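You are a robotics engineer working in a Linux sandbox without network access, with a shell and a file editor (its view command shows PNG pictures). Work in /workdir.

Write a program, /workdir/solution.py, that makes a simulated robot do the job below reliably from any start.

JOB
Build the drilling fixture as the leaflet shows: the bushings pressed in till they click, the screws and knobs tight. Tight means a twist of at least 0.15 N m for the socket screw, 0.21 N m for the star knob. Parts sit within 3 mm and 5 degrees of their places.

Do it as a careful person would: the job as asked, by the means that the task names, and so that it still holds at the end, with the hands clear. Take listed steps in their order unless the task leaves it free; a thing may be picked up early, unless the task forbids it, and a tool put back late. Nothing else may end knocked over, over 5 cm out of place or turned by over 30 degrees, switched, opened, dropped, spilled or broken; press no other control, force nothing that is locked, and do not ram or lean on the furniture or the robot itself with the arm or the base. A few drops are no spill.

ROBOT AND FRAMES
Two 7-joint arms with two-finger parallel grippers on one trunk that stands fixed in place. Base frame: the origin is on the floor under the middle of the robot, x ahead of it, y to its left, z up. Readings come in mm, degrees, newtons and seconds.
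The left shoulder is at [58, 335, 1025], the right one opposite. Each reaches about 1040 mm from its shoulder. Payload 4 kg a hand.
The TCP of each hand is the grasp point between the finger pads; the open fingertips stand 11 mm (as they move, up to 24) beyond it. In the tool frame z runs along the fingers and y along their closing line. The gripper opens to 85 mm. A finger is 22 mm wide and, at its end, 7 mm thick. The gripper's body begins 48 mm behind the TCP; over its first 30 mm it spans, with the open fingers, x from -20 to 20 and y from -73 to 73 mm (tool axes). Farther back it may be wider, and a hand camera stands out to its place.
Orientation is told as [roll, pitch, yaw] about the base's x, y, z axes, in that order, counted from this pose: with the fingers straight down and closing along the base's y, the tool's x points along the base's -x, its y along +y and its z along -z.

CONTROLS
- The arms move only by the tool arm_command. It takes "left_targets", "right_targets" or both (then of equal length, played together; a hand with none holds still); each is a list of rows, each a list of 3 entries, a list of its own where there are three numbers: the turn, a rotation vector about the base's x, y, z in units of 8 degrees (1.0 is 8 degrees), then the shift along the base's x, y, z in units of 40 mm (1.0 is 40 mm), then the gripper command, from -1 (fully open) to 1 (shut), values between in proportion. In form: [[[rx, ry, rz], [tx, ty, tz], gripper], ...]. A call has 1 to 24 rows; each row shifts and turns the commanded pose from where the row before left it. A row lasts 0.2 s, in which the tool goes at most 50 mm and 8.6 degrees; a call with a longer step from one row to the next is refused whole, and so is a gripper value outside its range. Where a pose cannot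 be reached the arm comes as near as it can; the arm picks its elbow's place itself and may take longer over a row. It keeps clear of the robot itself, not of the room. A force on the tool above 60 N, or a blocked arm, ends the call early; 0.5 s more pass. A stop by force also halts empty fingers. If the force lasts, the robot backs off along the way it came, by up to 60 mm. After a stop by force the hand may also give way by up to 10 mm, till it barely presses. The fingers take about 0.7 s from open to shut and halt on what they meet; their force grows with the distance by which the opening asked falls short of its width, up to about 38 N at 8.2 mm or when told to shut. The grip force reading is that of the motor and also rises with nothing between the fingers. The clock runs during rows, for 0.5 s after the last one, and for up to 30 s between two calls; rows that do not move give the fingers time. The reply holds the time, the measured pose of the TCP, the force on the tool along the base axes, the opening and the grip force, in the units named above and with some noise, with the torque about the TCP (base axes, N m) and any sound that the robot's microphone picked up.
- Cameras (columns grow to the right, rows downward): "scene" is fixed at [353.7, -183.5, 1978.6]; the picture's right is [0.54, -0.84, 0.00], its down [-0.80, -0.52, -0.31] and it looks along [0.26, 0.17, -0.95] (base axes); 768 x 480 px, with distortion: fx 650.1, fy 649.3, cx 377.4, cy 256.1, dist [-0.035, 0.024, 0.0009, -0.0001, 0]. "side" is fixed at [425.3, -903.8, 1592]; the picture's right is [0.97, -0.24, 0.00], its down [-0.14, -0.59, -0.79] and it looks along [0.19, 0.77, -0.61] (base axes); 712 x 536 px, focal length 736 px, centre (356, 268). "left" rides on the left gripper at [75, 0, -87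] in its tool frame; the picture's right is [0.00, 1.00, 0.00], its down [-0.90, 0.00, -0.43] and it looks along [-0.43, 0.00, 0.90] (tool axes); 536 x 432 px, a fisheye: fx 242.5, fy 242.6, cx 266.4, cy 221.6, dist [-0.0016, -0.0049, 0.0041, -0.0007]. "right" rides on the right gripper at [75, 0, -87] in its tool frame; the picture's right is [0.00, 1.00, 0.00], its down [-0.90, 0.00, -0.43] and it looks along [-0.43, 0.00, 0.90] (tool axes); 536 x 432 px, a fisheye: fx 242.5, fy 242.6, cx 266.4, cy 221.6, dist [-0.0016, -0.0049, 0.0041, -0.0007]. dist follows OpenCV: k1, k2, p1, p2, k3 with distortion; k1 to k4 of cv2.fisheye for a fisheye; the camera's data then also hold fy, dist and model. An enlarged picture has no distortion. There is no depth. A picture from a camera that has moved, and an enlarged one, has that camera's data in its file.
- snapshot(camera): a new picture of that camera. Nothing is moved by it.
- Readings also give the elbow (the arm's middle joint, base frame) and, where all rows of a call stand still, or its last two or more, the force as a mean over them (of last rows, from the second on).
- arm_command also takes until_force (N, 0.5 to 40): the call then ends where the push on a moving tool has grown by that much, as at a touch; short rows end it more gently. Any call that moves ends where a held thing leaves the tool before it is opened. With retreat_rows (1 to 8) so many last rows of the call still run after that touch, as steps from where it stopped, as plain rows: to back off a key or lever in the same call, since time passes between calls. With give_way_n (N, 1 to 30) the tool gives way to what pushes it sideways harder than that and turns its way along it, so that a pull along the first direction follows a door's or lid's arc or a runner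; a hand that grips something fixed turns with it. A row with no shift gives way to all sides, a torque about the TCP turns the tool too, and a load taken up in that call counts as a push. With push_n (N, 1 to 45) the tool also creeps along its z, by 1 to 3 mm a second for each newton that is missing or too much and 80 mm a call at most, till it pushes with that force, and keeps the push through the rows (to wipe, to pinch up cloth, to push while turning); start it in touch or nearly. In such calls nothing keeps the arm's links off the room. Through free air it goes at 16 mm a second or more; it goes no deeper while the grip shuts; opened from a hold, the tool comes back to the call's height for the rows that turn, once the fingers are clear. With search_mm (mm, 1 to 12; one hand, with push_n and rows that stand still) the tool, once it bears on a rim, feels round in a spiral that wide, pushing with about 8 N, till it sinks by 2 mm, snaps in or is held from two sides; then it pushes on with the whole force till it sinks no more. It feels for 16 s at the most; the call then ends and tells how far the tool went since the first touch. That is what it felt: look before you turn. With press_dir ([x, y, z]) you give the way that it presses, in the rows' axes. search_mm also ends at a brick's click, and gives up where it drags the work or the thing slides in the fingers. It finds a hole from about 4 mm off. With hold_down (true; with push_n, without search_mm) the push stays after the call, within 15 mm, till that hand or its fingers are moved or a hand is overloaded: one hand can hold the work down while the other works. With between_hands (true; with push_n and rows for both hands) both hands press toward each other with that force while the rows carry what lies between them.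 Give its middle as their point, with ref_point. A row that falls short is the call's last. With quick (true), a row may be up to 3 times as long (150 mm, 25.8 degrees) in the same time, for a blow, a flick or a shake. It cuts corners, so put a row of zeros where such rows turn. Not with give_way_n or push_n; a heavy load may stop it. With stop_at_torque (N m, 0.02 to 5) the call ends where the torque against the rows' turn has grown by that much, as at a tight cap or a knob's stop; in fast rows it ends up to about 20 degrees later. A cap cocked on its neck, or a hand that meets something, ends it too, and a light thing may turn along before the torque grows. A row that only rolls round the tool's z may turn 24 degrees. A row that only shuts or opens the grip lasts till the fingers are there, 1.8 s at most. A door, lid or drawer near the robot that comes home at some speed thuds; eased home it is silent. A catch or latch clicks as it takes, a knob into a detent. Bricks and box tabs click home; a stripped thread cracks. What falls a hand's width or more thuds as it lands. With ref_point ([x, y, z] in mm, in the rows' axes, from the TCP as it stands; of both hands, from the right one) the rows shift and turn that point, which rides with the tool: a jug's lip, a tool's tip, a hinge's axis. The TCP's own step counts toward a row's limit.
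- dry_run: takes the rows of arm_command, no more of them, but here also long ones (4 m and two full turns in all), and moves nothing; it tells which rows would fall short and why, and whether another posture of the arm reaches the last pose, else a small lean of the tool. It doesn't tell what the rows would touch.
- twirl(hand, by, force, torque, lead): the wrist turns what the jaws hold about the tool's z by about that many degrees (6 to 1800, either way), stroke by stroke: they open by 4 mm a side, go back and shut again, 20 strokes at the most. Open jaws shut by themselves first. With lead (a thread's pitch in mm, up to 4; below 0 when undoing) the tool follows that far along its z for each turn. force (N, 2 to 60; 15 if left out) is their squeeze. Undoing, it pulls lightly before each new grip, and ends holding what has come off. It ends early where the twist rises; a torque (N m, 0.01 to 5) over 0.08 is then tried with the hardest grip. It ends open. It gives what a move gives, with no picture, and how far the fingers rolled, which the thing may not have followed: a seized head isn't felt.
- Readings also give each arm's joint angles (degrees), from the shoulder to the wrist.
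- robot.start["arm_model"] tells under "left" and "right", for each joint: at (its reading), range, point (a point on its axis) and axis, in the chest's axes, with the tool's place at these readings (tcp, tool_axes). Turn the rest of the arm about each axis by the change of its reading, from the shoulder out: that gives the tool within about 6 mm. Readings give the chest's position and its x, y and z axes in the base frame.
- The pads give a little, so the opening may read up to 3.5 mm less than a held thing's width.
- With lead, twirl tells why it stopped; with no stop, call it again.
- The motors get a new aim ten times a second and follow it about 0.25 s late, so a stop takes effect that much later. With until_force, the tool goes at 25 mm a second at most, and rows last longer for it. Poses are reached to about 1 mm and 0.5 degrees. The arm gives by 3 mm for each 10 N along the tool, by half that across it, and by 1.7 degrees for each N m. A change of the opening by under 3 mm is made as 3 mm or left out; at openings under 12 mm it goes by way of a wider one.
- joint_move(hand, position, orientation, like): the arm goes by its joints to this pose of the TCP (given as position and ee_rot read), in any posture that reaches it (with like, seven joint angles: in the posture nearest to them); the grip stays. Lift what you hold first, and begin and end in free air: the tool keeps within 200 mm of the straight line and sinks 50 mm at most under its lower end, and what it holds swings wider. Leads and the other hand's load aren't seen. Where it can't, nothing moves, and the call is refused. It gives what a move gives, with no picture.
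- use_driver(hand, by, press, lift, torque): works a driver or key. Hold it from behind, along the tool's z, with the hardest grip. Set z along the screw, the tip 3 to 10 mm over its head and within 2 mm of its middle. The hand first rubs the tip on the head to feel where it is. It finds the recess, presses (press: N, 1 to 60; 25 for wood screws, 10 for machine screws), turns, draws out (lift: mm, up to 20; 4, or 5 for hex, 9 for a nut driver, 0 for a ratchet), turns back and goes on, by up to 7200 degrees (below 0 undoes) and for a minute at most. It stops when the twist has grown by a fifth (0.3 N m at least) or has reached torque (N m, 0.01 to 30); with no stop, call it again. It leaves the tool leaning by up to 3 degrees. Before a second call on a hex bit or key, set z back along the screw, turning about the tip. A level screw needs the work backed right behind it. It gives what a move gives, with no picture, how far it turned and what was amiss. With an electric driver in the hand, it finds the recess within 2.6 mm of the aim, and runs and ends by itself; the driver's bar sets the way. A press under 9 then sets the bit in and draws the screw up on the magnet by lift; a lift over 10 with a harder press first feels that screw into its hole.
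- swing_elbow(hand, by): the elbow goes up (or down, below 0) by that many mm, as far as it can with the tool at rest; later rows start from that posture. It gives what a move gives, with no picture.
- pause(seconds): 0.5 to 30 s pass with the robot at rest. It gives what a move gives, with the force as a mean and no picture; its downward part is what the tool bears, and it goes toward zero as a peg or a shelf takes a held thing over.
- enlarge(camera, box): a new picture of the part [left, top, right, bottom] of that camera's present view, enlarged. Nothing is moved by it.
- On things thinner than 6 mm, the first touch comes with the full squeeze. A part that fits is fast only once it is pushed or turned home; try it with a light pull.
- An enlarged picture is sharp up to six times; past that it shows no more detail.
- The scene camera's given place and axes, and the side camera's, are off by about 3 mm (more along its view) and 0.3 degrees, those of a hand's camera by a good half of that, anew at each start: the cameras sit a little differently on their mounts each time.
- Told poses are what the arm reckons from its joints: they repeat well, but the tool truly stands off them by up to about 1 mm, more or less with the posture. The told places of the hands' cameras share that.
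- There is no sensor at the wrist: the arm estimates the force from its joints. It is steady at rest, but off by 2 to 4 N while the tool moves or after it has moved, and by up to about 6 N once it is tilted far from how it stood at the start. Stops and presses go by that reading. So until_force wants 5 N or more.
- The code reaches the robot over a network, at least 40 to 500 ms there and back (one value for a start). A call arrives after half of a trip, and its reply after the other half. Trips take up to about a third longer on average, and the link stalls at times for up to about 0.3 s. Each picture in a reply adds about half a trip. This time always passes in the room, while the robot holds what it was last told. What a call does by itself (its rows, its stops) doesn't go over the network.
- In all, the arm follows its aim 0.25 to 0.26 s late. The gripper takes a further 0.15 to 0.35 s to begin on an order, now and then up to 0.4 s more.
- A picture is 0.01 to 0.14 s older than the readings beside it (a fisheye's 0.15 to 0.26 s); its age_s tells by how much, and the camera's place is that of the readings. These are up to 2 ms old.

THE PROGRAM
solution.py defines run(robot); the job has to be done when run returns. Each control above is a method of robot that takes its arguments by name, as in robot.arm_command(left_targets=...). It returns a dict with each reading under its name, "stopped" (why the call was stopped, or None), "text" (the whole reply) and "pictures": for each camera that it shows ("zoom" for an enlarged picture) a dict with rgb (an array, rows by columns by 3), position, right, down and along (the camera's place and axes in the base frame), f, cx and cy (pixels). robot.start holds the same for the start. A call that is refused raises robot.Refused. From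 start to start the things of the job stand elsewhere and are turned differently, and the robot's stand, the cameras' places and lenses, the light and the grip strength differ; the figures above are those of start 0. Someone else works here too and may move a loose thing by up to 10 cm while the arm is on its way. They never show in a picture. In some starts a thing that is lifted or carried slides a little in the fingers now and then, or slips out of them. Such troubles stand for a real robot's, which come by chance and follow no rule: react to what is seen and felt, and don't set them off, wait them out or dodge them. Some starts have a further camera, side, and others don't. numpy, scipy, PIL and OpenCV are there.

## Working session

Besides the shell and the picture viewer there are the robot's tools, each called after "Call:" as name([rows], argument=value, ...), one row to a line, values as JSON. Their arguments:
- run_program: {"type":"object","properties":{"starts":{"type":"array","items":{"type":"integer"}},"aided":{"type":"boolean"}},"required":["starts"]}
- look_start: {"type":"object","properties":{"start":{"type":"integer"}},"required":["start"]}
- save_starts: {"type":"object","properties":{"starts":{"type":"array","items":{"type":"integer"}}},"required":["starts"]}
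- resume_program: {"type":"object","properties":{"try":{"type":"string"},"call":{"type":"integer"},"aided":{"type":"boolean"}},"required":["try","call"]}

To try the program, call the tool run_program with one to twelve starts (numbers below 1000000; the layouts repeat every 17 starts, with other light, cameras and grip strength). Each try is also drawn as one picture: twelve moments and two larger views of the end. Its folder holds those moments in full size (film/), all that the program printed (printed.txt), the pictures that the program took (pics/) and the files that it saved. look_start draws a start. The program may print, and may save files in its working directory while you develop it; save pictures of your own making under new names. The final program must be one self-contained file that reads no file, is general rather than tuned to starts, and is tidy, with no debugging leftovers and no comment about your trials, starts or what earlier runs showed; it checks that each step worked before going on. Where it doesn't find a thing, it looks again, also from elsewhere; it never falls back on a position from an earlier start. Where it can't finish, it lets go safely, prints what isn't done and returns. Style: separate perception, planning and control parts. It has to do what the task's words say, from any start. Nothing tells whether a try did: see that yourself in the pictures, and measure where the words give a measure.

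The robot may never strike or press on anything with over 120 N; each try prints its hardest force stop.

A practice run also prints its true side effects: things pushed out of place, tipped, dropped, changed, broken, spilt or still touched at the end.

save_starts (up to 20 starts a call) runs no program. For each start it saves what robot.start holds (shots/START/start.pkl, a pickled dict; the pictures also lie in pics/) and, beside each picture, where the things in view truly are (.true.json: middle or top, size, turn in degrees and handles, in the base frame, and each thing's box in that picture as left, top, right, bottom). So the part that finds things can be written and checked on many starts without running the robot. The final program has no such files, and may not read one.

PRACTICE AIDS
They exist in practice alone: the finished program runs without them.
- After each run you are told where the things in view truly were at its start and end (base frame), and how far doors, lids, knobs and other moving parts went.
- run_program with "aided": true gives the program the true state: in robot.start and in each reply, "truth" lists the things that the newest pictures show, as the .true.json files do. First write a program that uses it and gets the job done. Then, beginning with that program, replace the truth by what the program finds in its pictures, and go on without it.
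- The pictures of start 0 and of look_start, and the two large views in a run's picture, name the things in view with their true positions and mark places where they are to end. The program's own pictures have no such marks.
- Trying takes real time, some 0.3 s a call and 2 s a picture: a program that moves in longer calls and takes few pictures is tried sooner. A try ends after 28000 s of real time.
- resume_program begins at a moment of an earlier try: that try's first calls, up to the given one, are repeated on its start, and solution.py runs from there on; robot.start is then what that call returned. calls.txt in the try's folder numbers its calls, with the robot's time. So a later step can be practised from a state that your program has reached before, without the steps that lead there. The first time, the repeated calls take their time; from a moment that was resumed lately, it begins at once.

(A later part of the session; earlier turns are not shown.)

Call:
run_program(starts=[0,1,3,5,6,7,8,10,12,14,15,16], aided=true)

```text
start 0: the program ran to its end; ended at 130 s after 63 calls; force stops 0; side effects: none; picture: runs/009_start0/film.png
truly, at the start (base frame, mm): bushing bridge middle [549.0, 48.0, 756.0], turned 86.0 degrees; fixture fence middle [622.0, 346.0, 757.0], turned 106.0 degrees; stop pin middle [747.0, -245.0, 773.0], turned -90.0 degrees; socket screw middle [617.0, -113.0, 754.0], turned -148.0 degrees; socket screw middle [891.0, -53.0, 745.0], turned -162.0 degrees; star knob middle [851.0, 196.0, 762.0], turned 81.0 degrees; star knob middle [720.0, 246.0, 762.0], turned -137.0 degrees; red drill bushing middle [705.0, -245.0, 770.0], turned -90.0 degrees; yellow drill bushing middle [610.0, -245.0, 770.0],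 turned -90.0 degrees; green drill bushing middle [657.0, -245.0, 770.0], turned -90.0 degrees; drilling fixture base middle [725.0, -50.0, 777.0], turned -90.0 degrees; fixture parts board middle [715.0, -50.0, 769.0], turned -90.0 degrees
truly, at the end (base frame, mm): bushing bridge middle [549.0, 48.0, 756.0], turned 86.0 degrees; fixture fence middle [622.0, 346.0, 757.0], turned 106.0 degrees; stop pin middle [747.0, -245.0, 773.0], turned -90.0 degrees; socket screw middle [617.0, -113.0, 754.0], turned -148.0 degrees; socket screw middle [891.0, -53.0, 745.0], turned -162.0 degrees; star knob middle [851.0, 196.0, 762.0], turned 81.0 degrees; star knob middle [720.0, 246.0, 762.0], turned -137.0 degrees; red drill bushing middle [705.0, -245.0, 770.0], turned -90.0 degrees; yellow drill bushing middle [610.0, -245.0, 770.0], turned -90.0 degrees; green drill bushing middle [657.0, -245.0, 770.0], turned -90.0 degrees; t-handle hex key middle [760.0, -335.0, 812.0], turned -90.0 degrees; hinge box middle [610.0, -685.0, 748.0], turned -6.0 degrees

start 1: the program ran to its end; ended at 136 s after 63 calls; force stops 0; side effects: none; picture: runs/009_start1/film.png
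truly, at the start (base frame, mm): bushing bridge middle [838.0, 223.0, 754.0], turned 142.0 degrees; fixture fence middle [677.0, 233.0, 758.0], turned -73.0 degrees; stop pin middle [747.0, -345.0, 773.0], turned -90.0 degrees; socket screw middle [695.0, -402.0, 754.0], turned -178.0 degrees; socket screw middle [540.0, -318.0, 751.0], turned -171.0 degrees; star knob middle [560.0, 12.0, 762.0], turned 98.0 degrees; star knob middle [614.0, -128.0, 762.0], turned 102.0 degrees; red drill bushing middle [705.0, -345.0, 770.0], turned -90.0 degrees; yellow drill bushing middle [610.0, -345.0, 770.0], turned -90.0 degrees; green drill bushing middle [657.0, -345.0, 770.0], turned -90.0 degrees; t-handle hex key middle [760.0, -435.0, 812.0], turned -90.0 degrees; drilling fixture base middle [725.0, -150.0, 777.0], turned -90.0 degrees
truly, at the end (base frame, mm): bushing bridge middle [838.0, 223.0, 754.0], turned 142.0 degrees; fixture fence middle [677.0, 233.0, 758.0], turned -73.0 degrees; stop pin middle [747.0, -345.0, 773.0], turned -90.0 degrees; socket screw middle [695.0, -402.0, 754.0], turned -178.0 degrees; socket screw middle [540.0, -318.0, 751.0], turned -171.0 degrees; star knob middle [560.0, 12.0, 762.0], turned 98.0 degrees; star knob middle [614.0, -128.0, 762.0], turned 102.0 degrees; red drill bushing middle [705.0, -345.0, 770.0], turned -90.0 degrees; yellow drill bushing middle [610.0, -345.0, 770.0], turned -90.0 degrees; green drill bushing middle [657.0, -345.0, 770.0], turned -90.0 degrees; t-handle hex key middle [760.0, -435.0, 812.0], turned -90.0 degrees

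start 3: the program ran to its end; ended at 159 s after 63 calls; force stops 0; side effects: none; picture: runs/009_start3/film.png
truly, at the start (base frame, mm): bushing bridge middle [582.0, -65.0, 756.0], turned 99.0 degrees; fixture fence middle [772.0, 73.0, 767.0], turned 167.0 degrees; stop pin middle [747.0, -295.0, 773.0], turned -90.0 degrees; socket screw middle [896.0, -344.0, 745.0], turned -8.0 degrees; socket screw middle [568.0, -307.0, 754.0], turned -180.0 degrees; star knob middle [746.0, 287.0, 753.0], turned 159.0 degrees; star knob middle [668.0, 205.0, 762.0], turned 3.0 degrees; red drill bushing middle [705.0, -295.0, 770.0], turned -90.0 degrees; yellow drill bushing middle [610.0, -295.0, 770.0], turned -90.0 degrees; green drill bushing middle [657.0, -295.0, 770.0], turned -90.0 degrees; t-handle hex key middle [760.0, -385.0, 812.0], turned -90.0 degrees; fixture parts board middle [715.0, -100.0, 769.0], turned -90.0 degrees; drilling fixture base middle [725.0, -100.0, 777.0], turned -90.0 degrees
truly, at the end (base frame, mm): bushing bridge middle [582.0, -65.0, 756.0], turned 99.0 degrees; fixture fence middle [772.0, 73.0, 767.0], turned 167.0 degrees; stop pin middle [747.0, -295.0, 773.0], turned -90.0 degrees; socket screw middle [896.0, -344.0, 745.0], turned -8.0 degrees; socket screw middle [568.0, -307.0, 754.0], turned -180.0 degrees; star knob middle [746.0, 287.0, 753.0], turned 159.0 degrees; star knob middle [668.0, 205.0, 762.0], turned 3.0 degrees; red drill bushing middle [705.0, -295.0, 770.0], turned -90.0 degrees; yellow drill bushing middle [610.0, -295.0, 770.0], turned -90.0 degrees; green drill bushing middle [657.0, -295.0, 770.0], turned -90.0 degrees; t-handle hex key middle [760.0, -385.0, 812.0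], turned -94.0 degrees; hinge box middle [610.0, -735.0, 748.0], turned -6.0 degrees

start 5: the program ran to its end; ended at 147 s after 63 calls; force stops 0; side effects: none; picture: runs/009_start5/film.png
truly, at the start (base frame, mm): bushing bridge middle [822.0, 338.0, 747.0], turned 6.0 degrees; fixture fence middle [696.0, 119.0, 767.0], turned 169.0 degrees; stop pin middle [747.0, -245.0, 773.0], turned -90.0 degrees; socket screw middle [618.0, -319.0, 754.0], turned -143.0 degrees; socket screw middle [537.0, -166.0, 745.0], turned -21.0 degrees; star knob middle [850.0, 59.0, 762.0], turned 17.0 degrees; star knob middle [602.0, 363.0, 753.0], turned -113.0 degrees; red drill bushing middle [705.0, -245.0, 770.0], turned -90.0 degrees; yellow drill bushing middle [610.0, -245.0, 770.0], turned -90.0 degrees; green drill bushing middle [657.0, -245.0, 770.0], turned -90.0 degrees; t-handle hex key middle [760.0, -335.0, 812.0], turned -90.0 degrees; fixture parts board middle [715.0, -50.0, 769.0], turned -90.0 degrees; drilling fixture base middle [725.0, -50.0, 777.0], turned -90.0 degrees
truly, at the end (base frame, mm): bushing bridge middle [822.0, 338.0, 747.0], turned 6.0 degrees; fixture fence middle [696.0, 119.0, 767.0], turned 169.0 degrees; stop pin middle [747.0, -245.0, 773.0], turned -90.0 degrees; socket screw middle [618.0, -319.0, 754.0], turned -143.0 degrees; socket screw middle [537.0, -166.0, 745.0], turned -21.0 degrees; star knob middle [850.0, 59.0, 762.0], turned 17.0 degrees; star knob middle [602.0, 363.0, 753.0], turned -113.0 degrees; red drill bushing middle [705.0, -245.0, 770.0], turned -90.0 degrees; yellow drill bushing middle [610.0, -245.0, 770.0], turned -90.0 degrees; green drill bushing middle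 [657.0, -245.0, 770.0], turned -90.0 degrees; t-handle hex key middle [760.0, -335.0, 812.0], turned -90.0 degrees; hinge box middle [610.0, -685.0, 748.0], turned -6.0 degrees

start 6: the program ran to its end; ended at 111 s after 63 calls; force stops 0; side effects: none; picture: runs/009_start6/film.png
truly, at the start (base frame, mm): bushing bridge middle [774.0, 298.0, 757.0], turned 85.0 degrees; fixture fence middle [715.0, 132.0, 767.0], turned 0.0 degrees; stop pin middle [747.0, -245.0, 773.0], turned -90.0 degrees; socket screw middle [818.0, -207.0, 754.0], turned 55.0 degrees; socket screw middle [550.0, -62.0, 754.0], turned 120.0 degrees; star knob middle [855.0, 292.0, 762.0], turned 125.0 degrees; star knob middle [711.0, 366.0, 753.0], turned -96.0 degrees; red drill bushing middle [705.0, -245.0, 770.0], turned -90.0 degrees; yellow drill bushing middle [610.0, -245.0, 770.0], turned -90.0 degrees; green drill bushing middle [657.0, -245.0, 770.0], turned -90.0 degrees; t-handle hex key middle [760.0, -335.0, 812.0], turned -90.0 degrees
truly, at the end (base frame, mm): bushing bridge middle [774.0, 298.0, 757.0], turned 85.0 degrees; fixture fence middle [715.0, 132.0, 767.0], turned 0.0 degrees; stop pin middle [747.0, -245.0, 773.0], turned -90.0 degrees; socket screw middle [818.0, -207.0, 754.0], turned 55.0 degrees; socket screw middle [550.0, -62.0, 754.0], turned 120.0 degrees; star knob middle [855.0, 292.0, 762.0], turned 125.0 degrees; star knob middle [711.0, 366.0, 753.0], turned -96.0 degrees; red drill bushing middle [705.0, -245.0, 770.0], turned -90.0 degrees; yellow drill bushing middle [610.0, -245.0, 770.0], turned -90.0 degrees; green drill bushing middle [657.0, -245.0, 770.0], turned -90.0 degrees; t-handle hex key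 middle [760.0, -335.0, 812.0], turned -90.0 degrees; hinge box middle [610.0, -685.0, 748.0], turned -6.0 degrees

start 7: the program ran to its end; ended at 129 s after 63 calls; force stops 0; side effects: none; picture: runs/009_start7/film.png
truly, at the start (base frame, mm): bushing bridge middle [598.0, 332.0, 759.0], turned 131.0 degrees; fixture fence middle [867.0, 170.0, 760.0], turned -92.0 degrees; stop pin middle [747.0, -145.0, 773.0], turned -90.0 degrees; socket screw middle [665.0, -210.0, 754.0], turned -104.0 degrees; socket screw middle [621.0, 28.0, 754.0], turned -150.0 degrees; star knob middle [822.0, 368.0, 762.0], turned -50.0 degrees; star knob middle [732.0, 396.0, 762.0], turned 56.0 degrees; red drill bushing middle [705.0, -145.0, 770.0], turned -90.0 degrees; yellow drill bushing middle [610.0, -145.0, 770.0], turned -90.0 degrees; green drill bushing middle [657.0, -145.0, 770.0], turned -90.0 degrees; t-handle hex key middle [760.0, -235.0, 812.0], turned -90.0 degrees; drilling fixture base middle [725.0, 50.0, 777.0], turned -90.0 degrees; fixture parts board middle [715.0, 50.0, 769.0], turned -90.0 degrees
truly, at the end (base frame, mm): bushing bridge middle [598.0, 332.0, 759.0], turned 131.0 degrees; fixture fence middle [867.0, 170.0, 760.0], turned -92.0 degrees; stop pin middle [747.0, -145.0, 773.0], turned -90.0 degrees; socket screw middle [665.0, -210.0, 754.0], turned -104.0 degrees; socket screw middle [621.0, 28.0, 754.0], turned -150.0 degrees; star knob middle [822.0, 368.0, 762.0], turned -50.0 degrees; star knob middle [732.0, 396.0, 762.0], turned 56.0 degrees; red drill bushing middle [705.0, -145.0, 770.0], turned -90.0 degrees; yellow drill bushing middle [610.0, -145.0, 770.0], turned -90.0 degrees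; green drill bushing middle [657.0, -145.0, 770.0], turned -90.0 degrees; hinge box middle [610.0, -585.0, 748.0], turned -6.0 degrees; shelf pin box middle [715.0, -590.0, 749.0], turned 5.0 degrees; t-handle hex key middle [760.0, -235.0, 812.0], turned -90.0 degrees

start 8: the program ran to its end; ended at 152 s after 63 calls; force stops 0; side effects: none; picture: runs/009_start8/film.png
truly, at the start (base frame, mm): bushing bridge middle [555.0, 86.0, 756.0], turned -106.0 degrees; fixture fence middle [842.0, 229.0, 751.0], turned -7.0 degrees; stop pin middle [747.0, -345.0, 773.0], turned -90.0 degrees; socket screw middle [658.0, -306.0, 754.0], turned -137.0 degrees; socket screw middle [596.0, -213.0, 754.0], turned -84.0 degrees; star knob middle [709.0, 24.0, 762.0], turned 2.0 degrees; star knob middle [689.0, 301.0, 753.0], turned -130.0 degrees; red drill bushing middle [705.0, -345.0, 770.0], turned -90.0 degrees; yellow drill bushing middle [610.0, -345.0, 770.0], turned -90.0 degrees; green drill bushing middle [657.0, -345.0, 770.0], turned -90.0 degrees; t-handle hex key middle [760.0, -435.0, 812.0], turned -90.0 degrees; fixture parts board middle [715.0, -150.0, 769.0], turned -90.0 degrees; drilling fixture base middle [725.0, -150.0, 777.0], turned -90.0 degrees
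truly, at the end (base frame, mm): bushing bridge middle [555.0, 86.0, 756.0], turned -106.0 degrees; fixture fence middle [842.0, 229.0, 751.0], turned -7.0 degrees; stop pin middle [747.0, -345.0, 773.0], turned -90.0 degrees; socket screw middle [658.0, -306.0, 754.0], turned -137.0 degrees; socket screw middle [596.0, -213.0, 754.0], turned -84.0 degrees; star knob middle [709.0, 24.0, 762.0], turned 2.0 degrees; star knob middle [689.0, 301.0, 753.0], turned -130.0 degrees; red drill bushing middle [705.0, -345.0, 770.0], turned -90.0 degrees; yellow drill bushing middle [610.0, -345.0, 770.0], turned -90.0 degrees; green drill bushing middle [657.0, -345.0, 770.0], turned -90.0 degrees; t-handle hex key middle [760.0, -435.0, 812.0], turned -90.0 degrees

start 10: the program ran to its end; ended at 160 s after 63 calls; force stops 0; side effects: none; picture: runs/009_start10/film.png
truly, at the start (base frame, mm): bushing bridge middle [612.0, 192.0, 756.0], turned 58.0 degrees; fixture fence middle [715.0, 32.0, 767.0], turned 0.0 degrees; stop pin middle [747.0, -345.0, 773.0], turned -90.0 degrees; socket screw middle [570.0, -110.0, 754.0], turned -109.0 degrees; socket screw middle [623.0, -421.0, 754.0], turned 168.0 degrees; star knob middle [834.0, 258.0, 753.0], turned 155.0 degrees; star knob middle [906.0, -23.0, 755.0], turned 104.0 degrees; red drill bushing middle [705.0, -345.0, 770.0], turned -90.0 degrees; yellow drill bushing middle [610.0, -345.0, 770.0], turned -90.0 degrees; green drill bushing middle [657.0, -345.0, 770.0], turned -90.0 degrees; t-handle hex key middle [760.0, -435.0, 812.0], turned -90.0 degrees; fixture parts board middle [715.0, -150.0, 769.0], turned -90.0 degrees; drilling fixture base middle [725.0, -150.0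, 777.0], turned -90.0 degrees
truly, at the end (base frame, mm): bushing bridge middle [612.0, 192.0, 756.0], turned 58.0 degrees; fixture fence middle [715.0, 32.0, 767.0], turned 0.0 degrees; stop pin middle [747.0, -345.0, 773.0], turned -90.0 degrees; socket screw middle [570.0, -110.0, 754.0], turned -109.0 degrees; socket screw middle [623.0, -421.0, 754.0], turned 168.0 degrees; star knob middle [834.0, 258.0, 753.0], turned 155.0 degrees; star knob middle [906.0, -23.0, 755.0], turned 104.0 degrees; red drill bushing middle [705.0, -345.0, 770.0], turned -90.0 degrees; yellow drill bushing middle [610.0, -345.0, 770.0], turned -90.0 degrees; green drill bushing middle [657.0, -345.0, 770.0], turned -90.0 degrees; t-handle hex key middle [760.0, -435.0, 812.0], turned -90.0 degrees

start 12: the program ran to its end; ended at 130 s after 63 calls; force stops 0; side effects: none; picture: runs/009_start12/film.png
truly, at the start (base frame, mm): bushing bridge middle [767.0, 255.0, 753.0], turned 123.0 degrees; fixture fence middle [715.0, 32.0, 767.0], turned 0.0 degrees; stop pin middle [747.0, -345.0, 773.0], turned -90.0 degrees; socket screw middle [860.0, -139.0, 754.0], turned -78.0 degrees; socket screw middle [584.0, -315.0, 754.0], turned 146.0 degrees; star knob middle [610.0, -156.0, 762.0], turned -28.0 degrees; star knob middle [548.0, 59.0, 762.0], turned 15.0 degrees; red drill bushing middle [705.0, -345.0, 770.0], turned -90.0 degrees; yellow drill bushing middle [610.0, -345.0, 770.0], turned -90.0 degrees; green drill bushing middle [657.0, -345.0, 770.0], turned -90.0 degrees; t-handle hex key middle [760.0, -435.0, 812.0], turned -90.0 degrees; fixture parts board middle [715.0, -150.0, 769.0], turned -90.0 degrees; drilling fixture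 base middle [725.0, -150.0, 777.0], turned -90.0 degrees
truly, at the end (base frame, mm): bushing bridge middle [767.0, 255.0, 753.0], turned 123.0 degrees; fixture fence middle [715.0, 32.0, 767.0], turned 0.0 degrees; stop pin middle [747.0, -345.0, 773.0], turned -90.0 degrees; socket screw middle [860.0, -139.0, 754.0], turned -78.0 degrees; socket screw middle [584.0, -315.0, 754.0], turned 146.0 degrees; star knob middle [610.0, -156.0, 762.0], turned -28.0 degrees; star knob middle [548.0, 59.0, 762.0], turned 15.0 degrees; red drill bushing middle [705.0, -345.0, 770.0], turned -90.0 degrees; yellow drill bushing middle [610.0, -345.0, 770.0], turned -90.0 degrees; green drill bushing middle [657.0, -345.0, 770.0], turned -90.0 degrees; t-handle hex key middle [760.0, -435.0, 812.0], turned -90.0 degrees

start 14: the program ran to its end; ended at 114 s after 63 calls; force stops 0; side effects: none; picture: runs/009_start14/film.png
truly, at the start (base frame, mm): bushing bridge middle [717.0, 464.0, 752.0], turned 152.0 degrees; fixture fence middle [715.0, 232.0, 767.0], turned 0.0 degrees; stop pin middle [747.0, -145.0, 773.0], turned -90.0 degrees; socket screw middle [718.0, -109.0, 754.0], turned -87.0 degrees; socket screw middle [851.0, -57.0, 754.0], turned -178.0 degrees; star knob middle [507.0, 70.0, 756.0], turned -87.0 degrees; star knob middle [581.0, 148.0, 762.0], turned -117.0 degrees; red drill bushing middle [705.0, -145.0, 770.0], turned -90.0 degrees; yellow drill bushing middle [610.0, -145.0, 770.0], turned -90.0 degrees; green drill bushing middle [657.0, -145.0, 770.0], turned -90.0 degrees; hinge box middle [610.0, -585.0, 748.0], turned -6.0 degrees; drilling fixture base middle [725.0, 50.0, 777.0], turned -90.0 degrees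; fixture parts board middle [715.0, 50.0, 769.0], turned -90.0 degrees; shelf pin box middle [715.0, -590.0, 749.0], turned 5.0 degrees
truly, at the end (base frame, mm): bushing bridge middle [717.0, 464.0, 752.0], turned 152.0 degrees; fixture fence middle [715.0, 232.0, 767.0], turned 0.0 degrees; stop pin middle [747.0, -145.0, 773.0], turned -90.0 degrees; socket screw middle [718.0, -109.0, 754.0], turned -87.0 degrees; socket screw middle [851.0, -57.0, 754.0], turned -178.0 degrees; star knob middle [507.0, 70.0, 756.0], turned -87.0 degrees; star knob middle [581.0, 148.0, 762.0], turned -117.0 degrees; red drill bushing middle [705.0, -145.0, 770.0], turned -90.0 degrees; yellow drill bushing middle [610.0, -145.0, 770.0], turned -90.0 degrees; green drill bushing middle [657.0, -145.0, 770.0], turned -90.0 degrees; hinge box middle [610.0, -585.0, 748.0], turned -6.0 degrees; shelf pin box middle [715.0, -590.0, 749.0], turned 5.0 degrees; t-handle hex key middle [760.0, -235.0, 812.0], turned -90.0 degrees

start 15: the program ran to its end; ended at 141 s after 63 calls; force stops 0; side effects: none; picture: runs/009_start15/film.png
truly, at the start (base frame, mm): bushing bridge middle [835.0, 281.0, 754.0], turned 113.0 degrees; fixture fence middle [715.0, 82.0, 767.0], turned 0.0 degrees; stop pin middle [747.0, -295.0, 773.0], turned -90.0 degrees; socket screw middle [856.0, -315.0, 754.0], turned 50.0 degrees; socket screw middle [655.0, -383.0, 754.0], turned -63.0 degrees; star knob middle [598.0, 242.0, 762.0], turned -35.0 degrees; star knob middle [591.0, 306.0, 753.0], turned 14.0 degrees; red drill bushing middle [705.0, -295.0, 770.0], turned -90.0 degrees; yellow drill bushing middle [610.0, -295.0, 770.0], turned -90.0 degrees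; green drill bushing middle [657.0, -295.0, 770.0], turned -90.0 degrees; t-handle hex key middle [760.0, -385.0, 812.0], turned -90.0 degrees; fixture parts board middle [715.0, -100.0, 769.0], turned -90.0 degrees; drilling fixture base middle [725.0, -100.0, 777.0], turned -90.0 degrees
truly, at the end (base frame, mm): bushing bridge middle [835.0, 281.0, 754.0], turned 113.0 degrees; fixture fence middle [715.0, 82.0, 767.0], turned 0.0 degrees; stop pin middle [747.0, -295.0, 773.0], turned -90.0 degrees; socket screw middle [856.0, -315.0, 754.0], turned 50.0 degrees; socket screw middle [655.0, -383.0, 754.0], turned -63.0 degrees; star knob middle [598.0, 242.0, 762.0], turned -35.0 degrees; star knob middle [591.0, 306.0, 753.0], turned 14.0 degrees; red drill bushing middle [705.0, -295.0, 770.0], turned -90.0 degrees; yellow drill bushing middle [610.0, -295.0, 770.0], turned -90.0 degrees; green drill bushing middle [657.0, -295.0, 770.0], turned -90.0 degrees; t-handle hex key middle [760.0, -385.0, 812.0], turned -90.0 degrees; hinge box middle [610.0, -735.0, 748.0], turned -6.0 degrees

start 16: the program ran to its end; ended at 153 s after 63 calls; force stops 0; side effects: none; picture: runs/009_start16/film.png
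truly, at the start (base frame, mm): bushing bridge middle [715.0, 150.0, 763.0], turned 0.0 degrees; fixture fence middle [748.0, 293.0, 751.0], turned -174.0 degrees; stop pin middle [747.0, -295.0, 773.0], turned -90.0 degrees; socket screw middle [855.0, -341.0, 754.0], turned -126.0 degrees; socket screw middle [622.0, -374.0, 754.0], turned 102.0 degrees; star knob middle [572.0, -45.0, 762.0], turned 111.0 degrees; star knob middle [593.0, 204.0, 762.0], turned -1.0 degrees; red drill bushing middle [705.0, -295.0, 770.0], turned -90.0 degrees; yellow drill bushing middle [610.0, -295.0, 770.0], turned -90.0 degrees; green drill bushing middle [657.0, -295.0, 770.0], turned -90.0 degrees; t-handle hex key middle [760.0, -385.0, 812.0], turned -90.0 degrees; fixture parts board middle [715.0, -100.0, 769.0], turned -90.0 degrees; drilling fixture base middle [725.0, -100.0, 777.0], turned -90.0 degrees
truly, at the end (base frame, mm): bushing bridge middle [715.0, 150.0, 763.0], turned 0.0 degrees; fixture fence middle [748.0, 293.0, 751.0], turned -174.0 degrees; stop pin middle [747.0, -295.0, 773.0], turned -90.0 degrees; socket screw middle [855.0, -341.0, 754.0], turned -126.0 degrees; socket screw middle [622.0, -374.0, 754.0], turned 102.0 degrees; star knob middle [572.0, -45.0, 762.0], turned 111.0 degrees; star knob middle [593.0, 204.0, 762.0], turned -1.0 degrees; red drill bushing middle [705.0, -295.0, 770.0], turned -90.0 degrees; yellow drill bushing middle [610.0, -295.0, 770.0], turned -90.0 degrees; green drill bushing middle [657.0, -295.0, 770.0], turned -90.0 degrees; t-handle hex key middle [760.0, -385.0, 812.0], turned -90.0 degrees; hinge box middle [610.0, -735.0, 748.0], turned -6.0 degrees
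```

```bash
cd /workdir; for d in $(ls -d runs/* | tail -12); do echo $d $(stat -c %y $d/solution.py | cut -c12-19) $(grep -v '^jm.*None' $d/log.txt | cut -c1-100 | tr '\n' ';'); done
```

```text
runs/009_start0 11:37:06 real 241.6819806098938;
runs/009_start1 11:37:10 real 256.2972357273102;
runs/009_start10 11:39:06 real 246.44905281066895;
runs/009_start12 11:39:04 real 220.37226462364197;
runs/009_start14 11:38:47 real 210.9116289615631;
runs/009_start15 11:37:10 real 266.97839975357056;
runs/009_start16 11:39:05 real 237.90602612495422;
runs/009_start3 11:37:59 real 292.70522713661194;
runs/009_start5 11:38:01 real 269.53039741516113;
runs/009_start6 11:37:11 real 232.8171763420105;
runs/009_start7 11:37:54 real 252.4048206806183;
runs/009_start8 11:37:57 real 259.9838683605194;
```

```bash
cd /workdir; ls; ls src exp runs
```

```text
exp
mont.py
pics
runs
shots
solution.py
src
start0
exp:
e1.py
e2.py
e3.py
e4.py
e5.py
e6.py
g1.py
g2.py
g3.py
g4.py
geo.py
hdr.py
lib.py
ortho.py

runs:
002_start0
003_start4
004_start4
005_start4
006_start4
007_start4
008_start4
009_start0
009_start1
009_start10
009_start12
009_start14
009_start15
009_start16
009_start3
009_start5
009_start6
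009_start7
009_start8

src:
a_geometry.py
```

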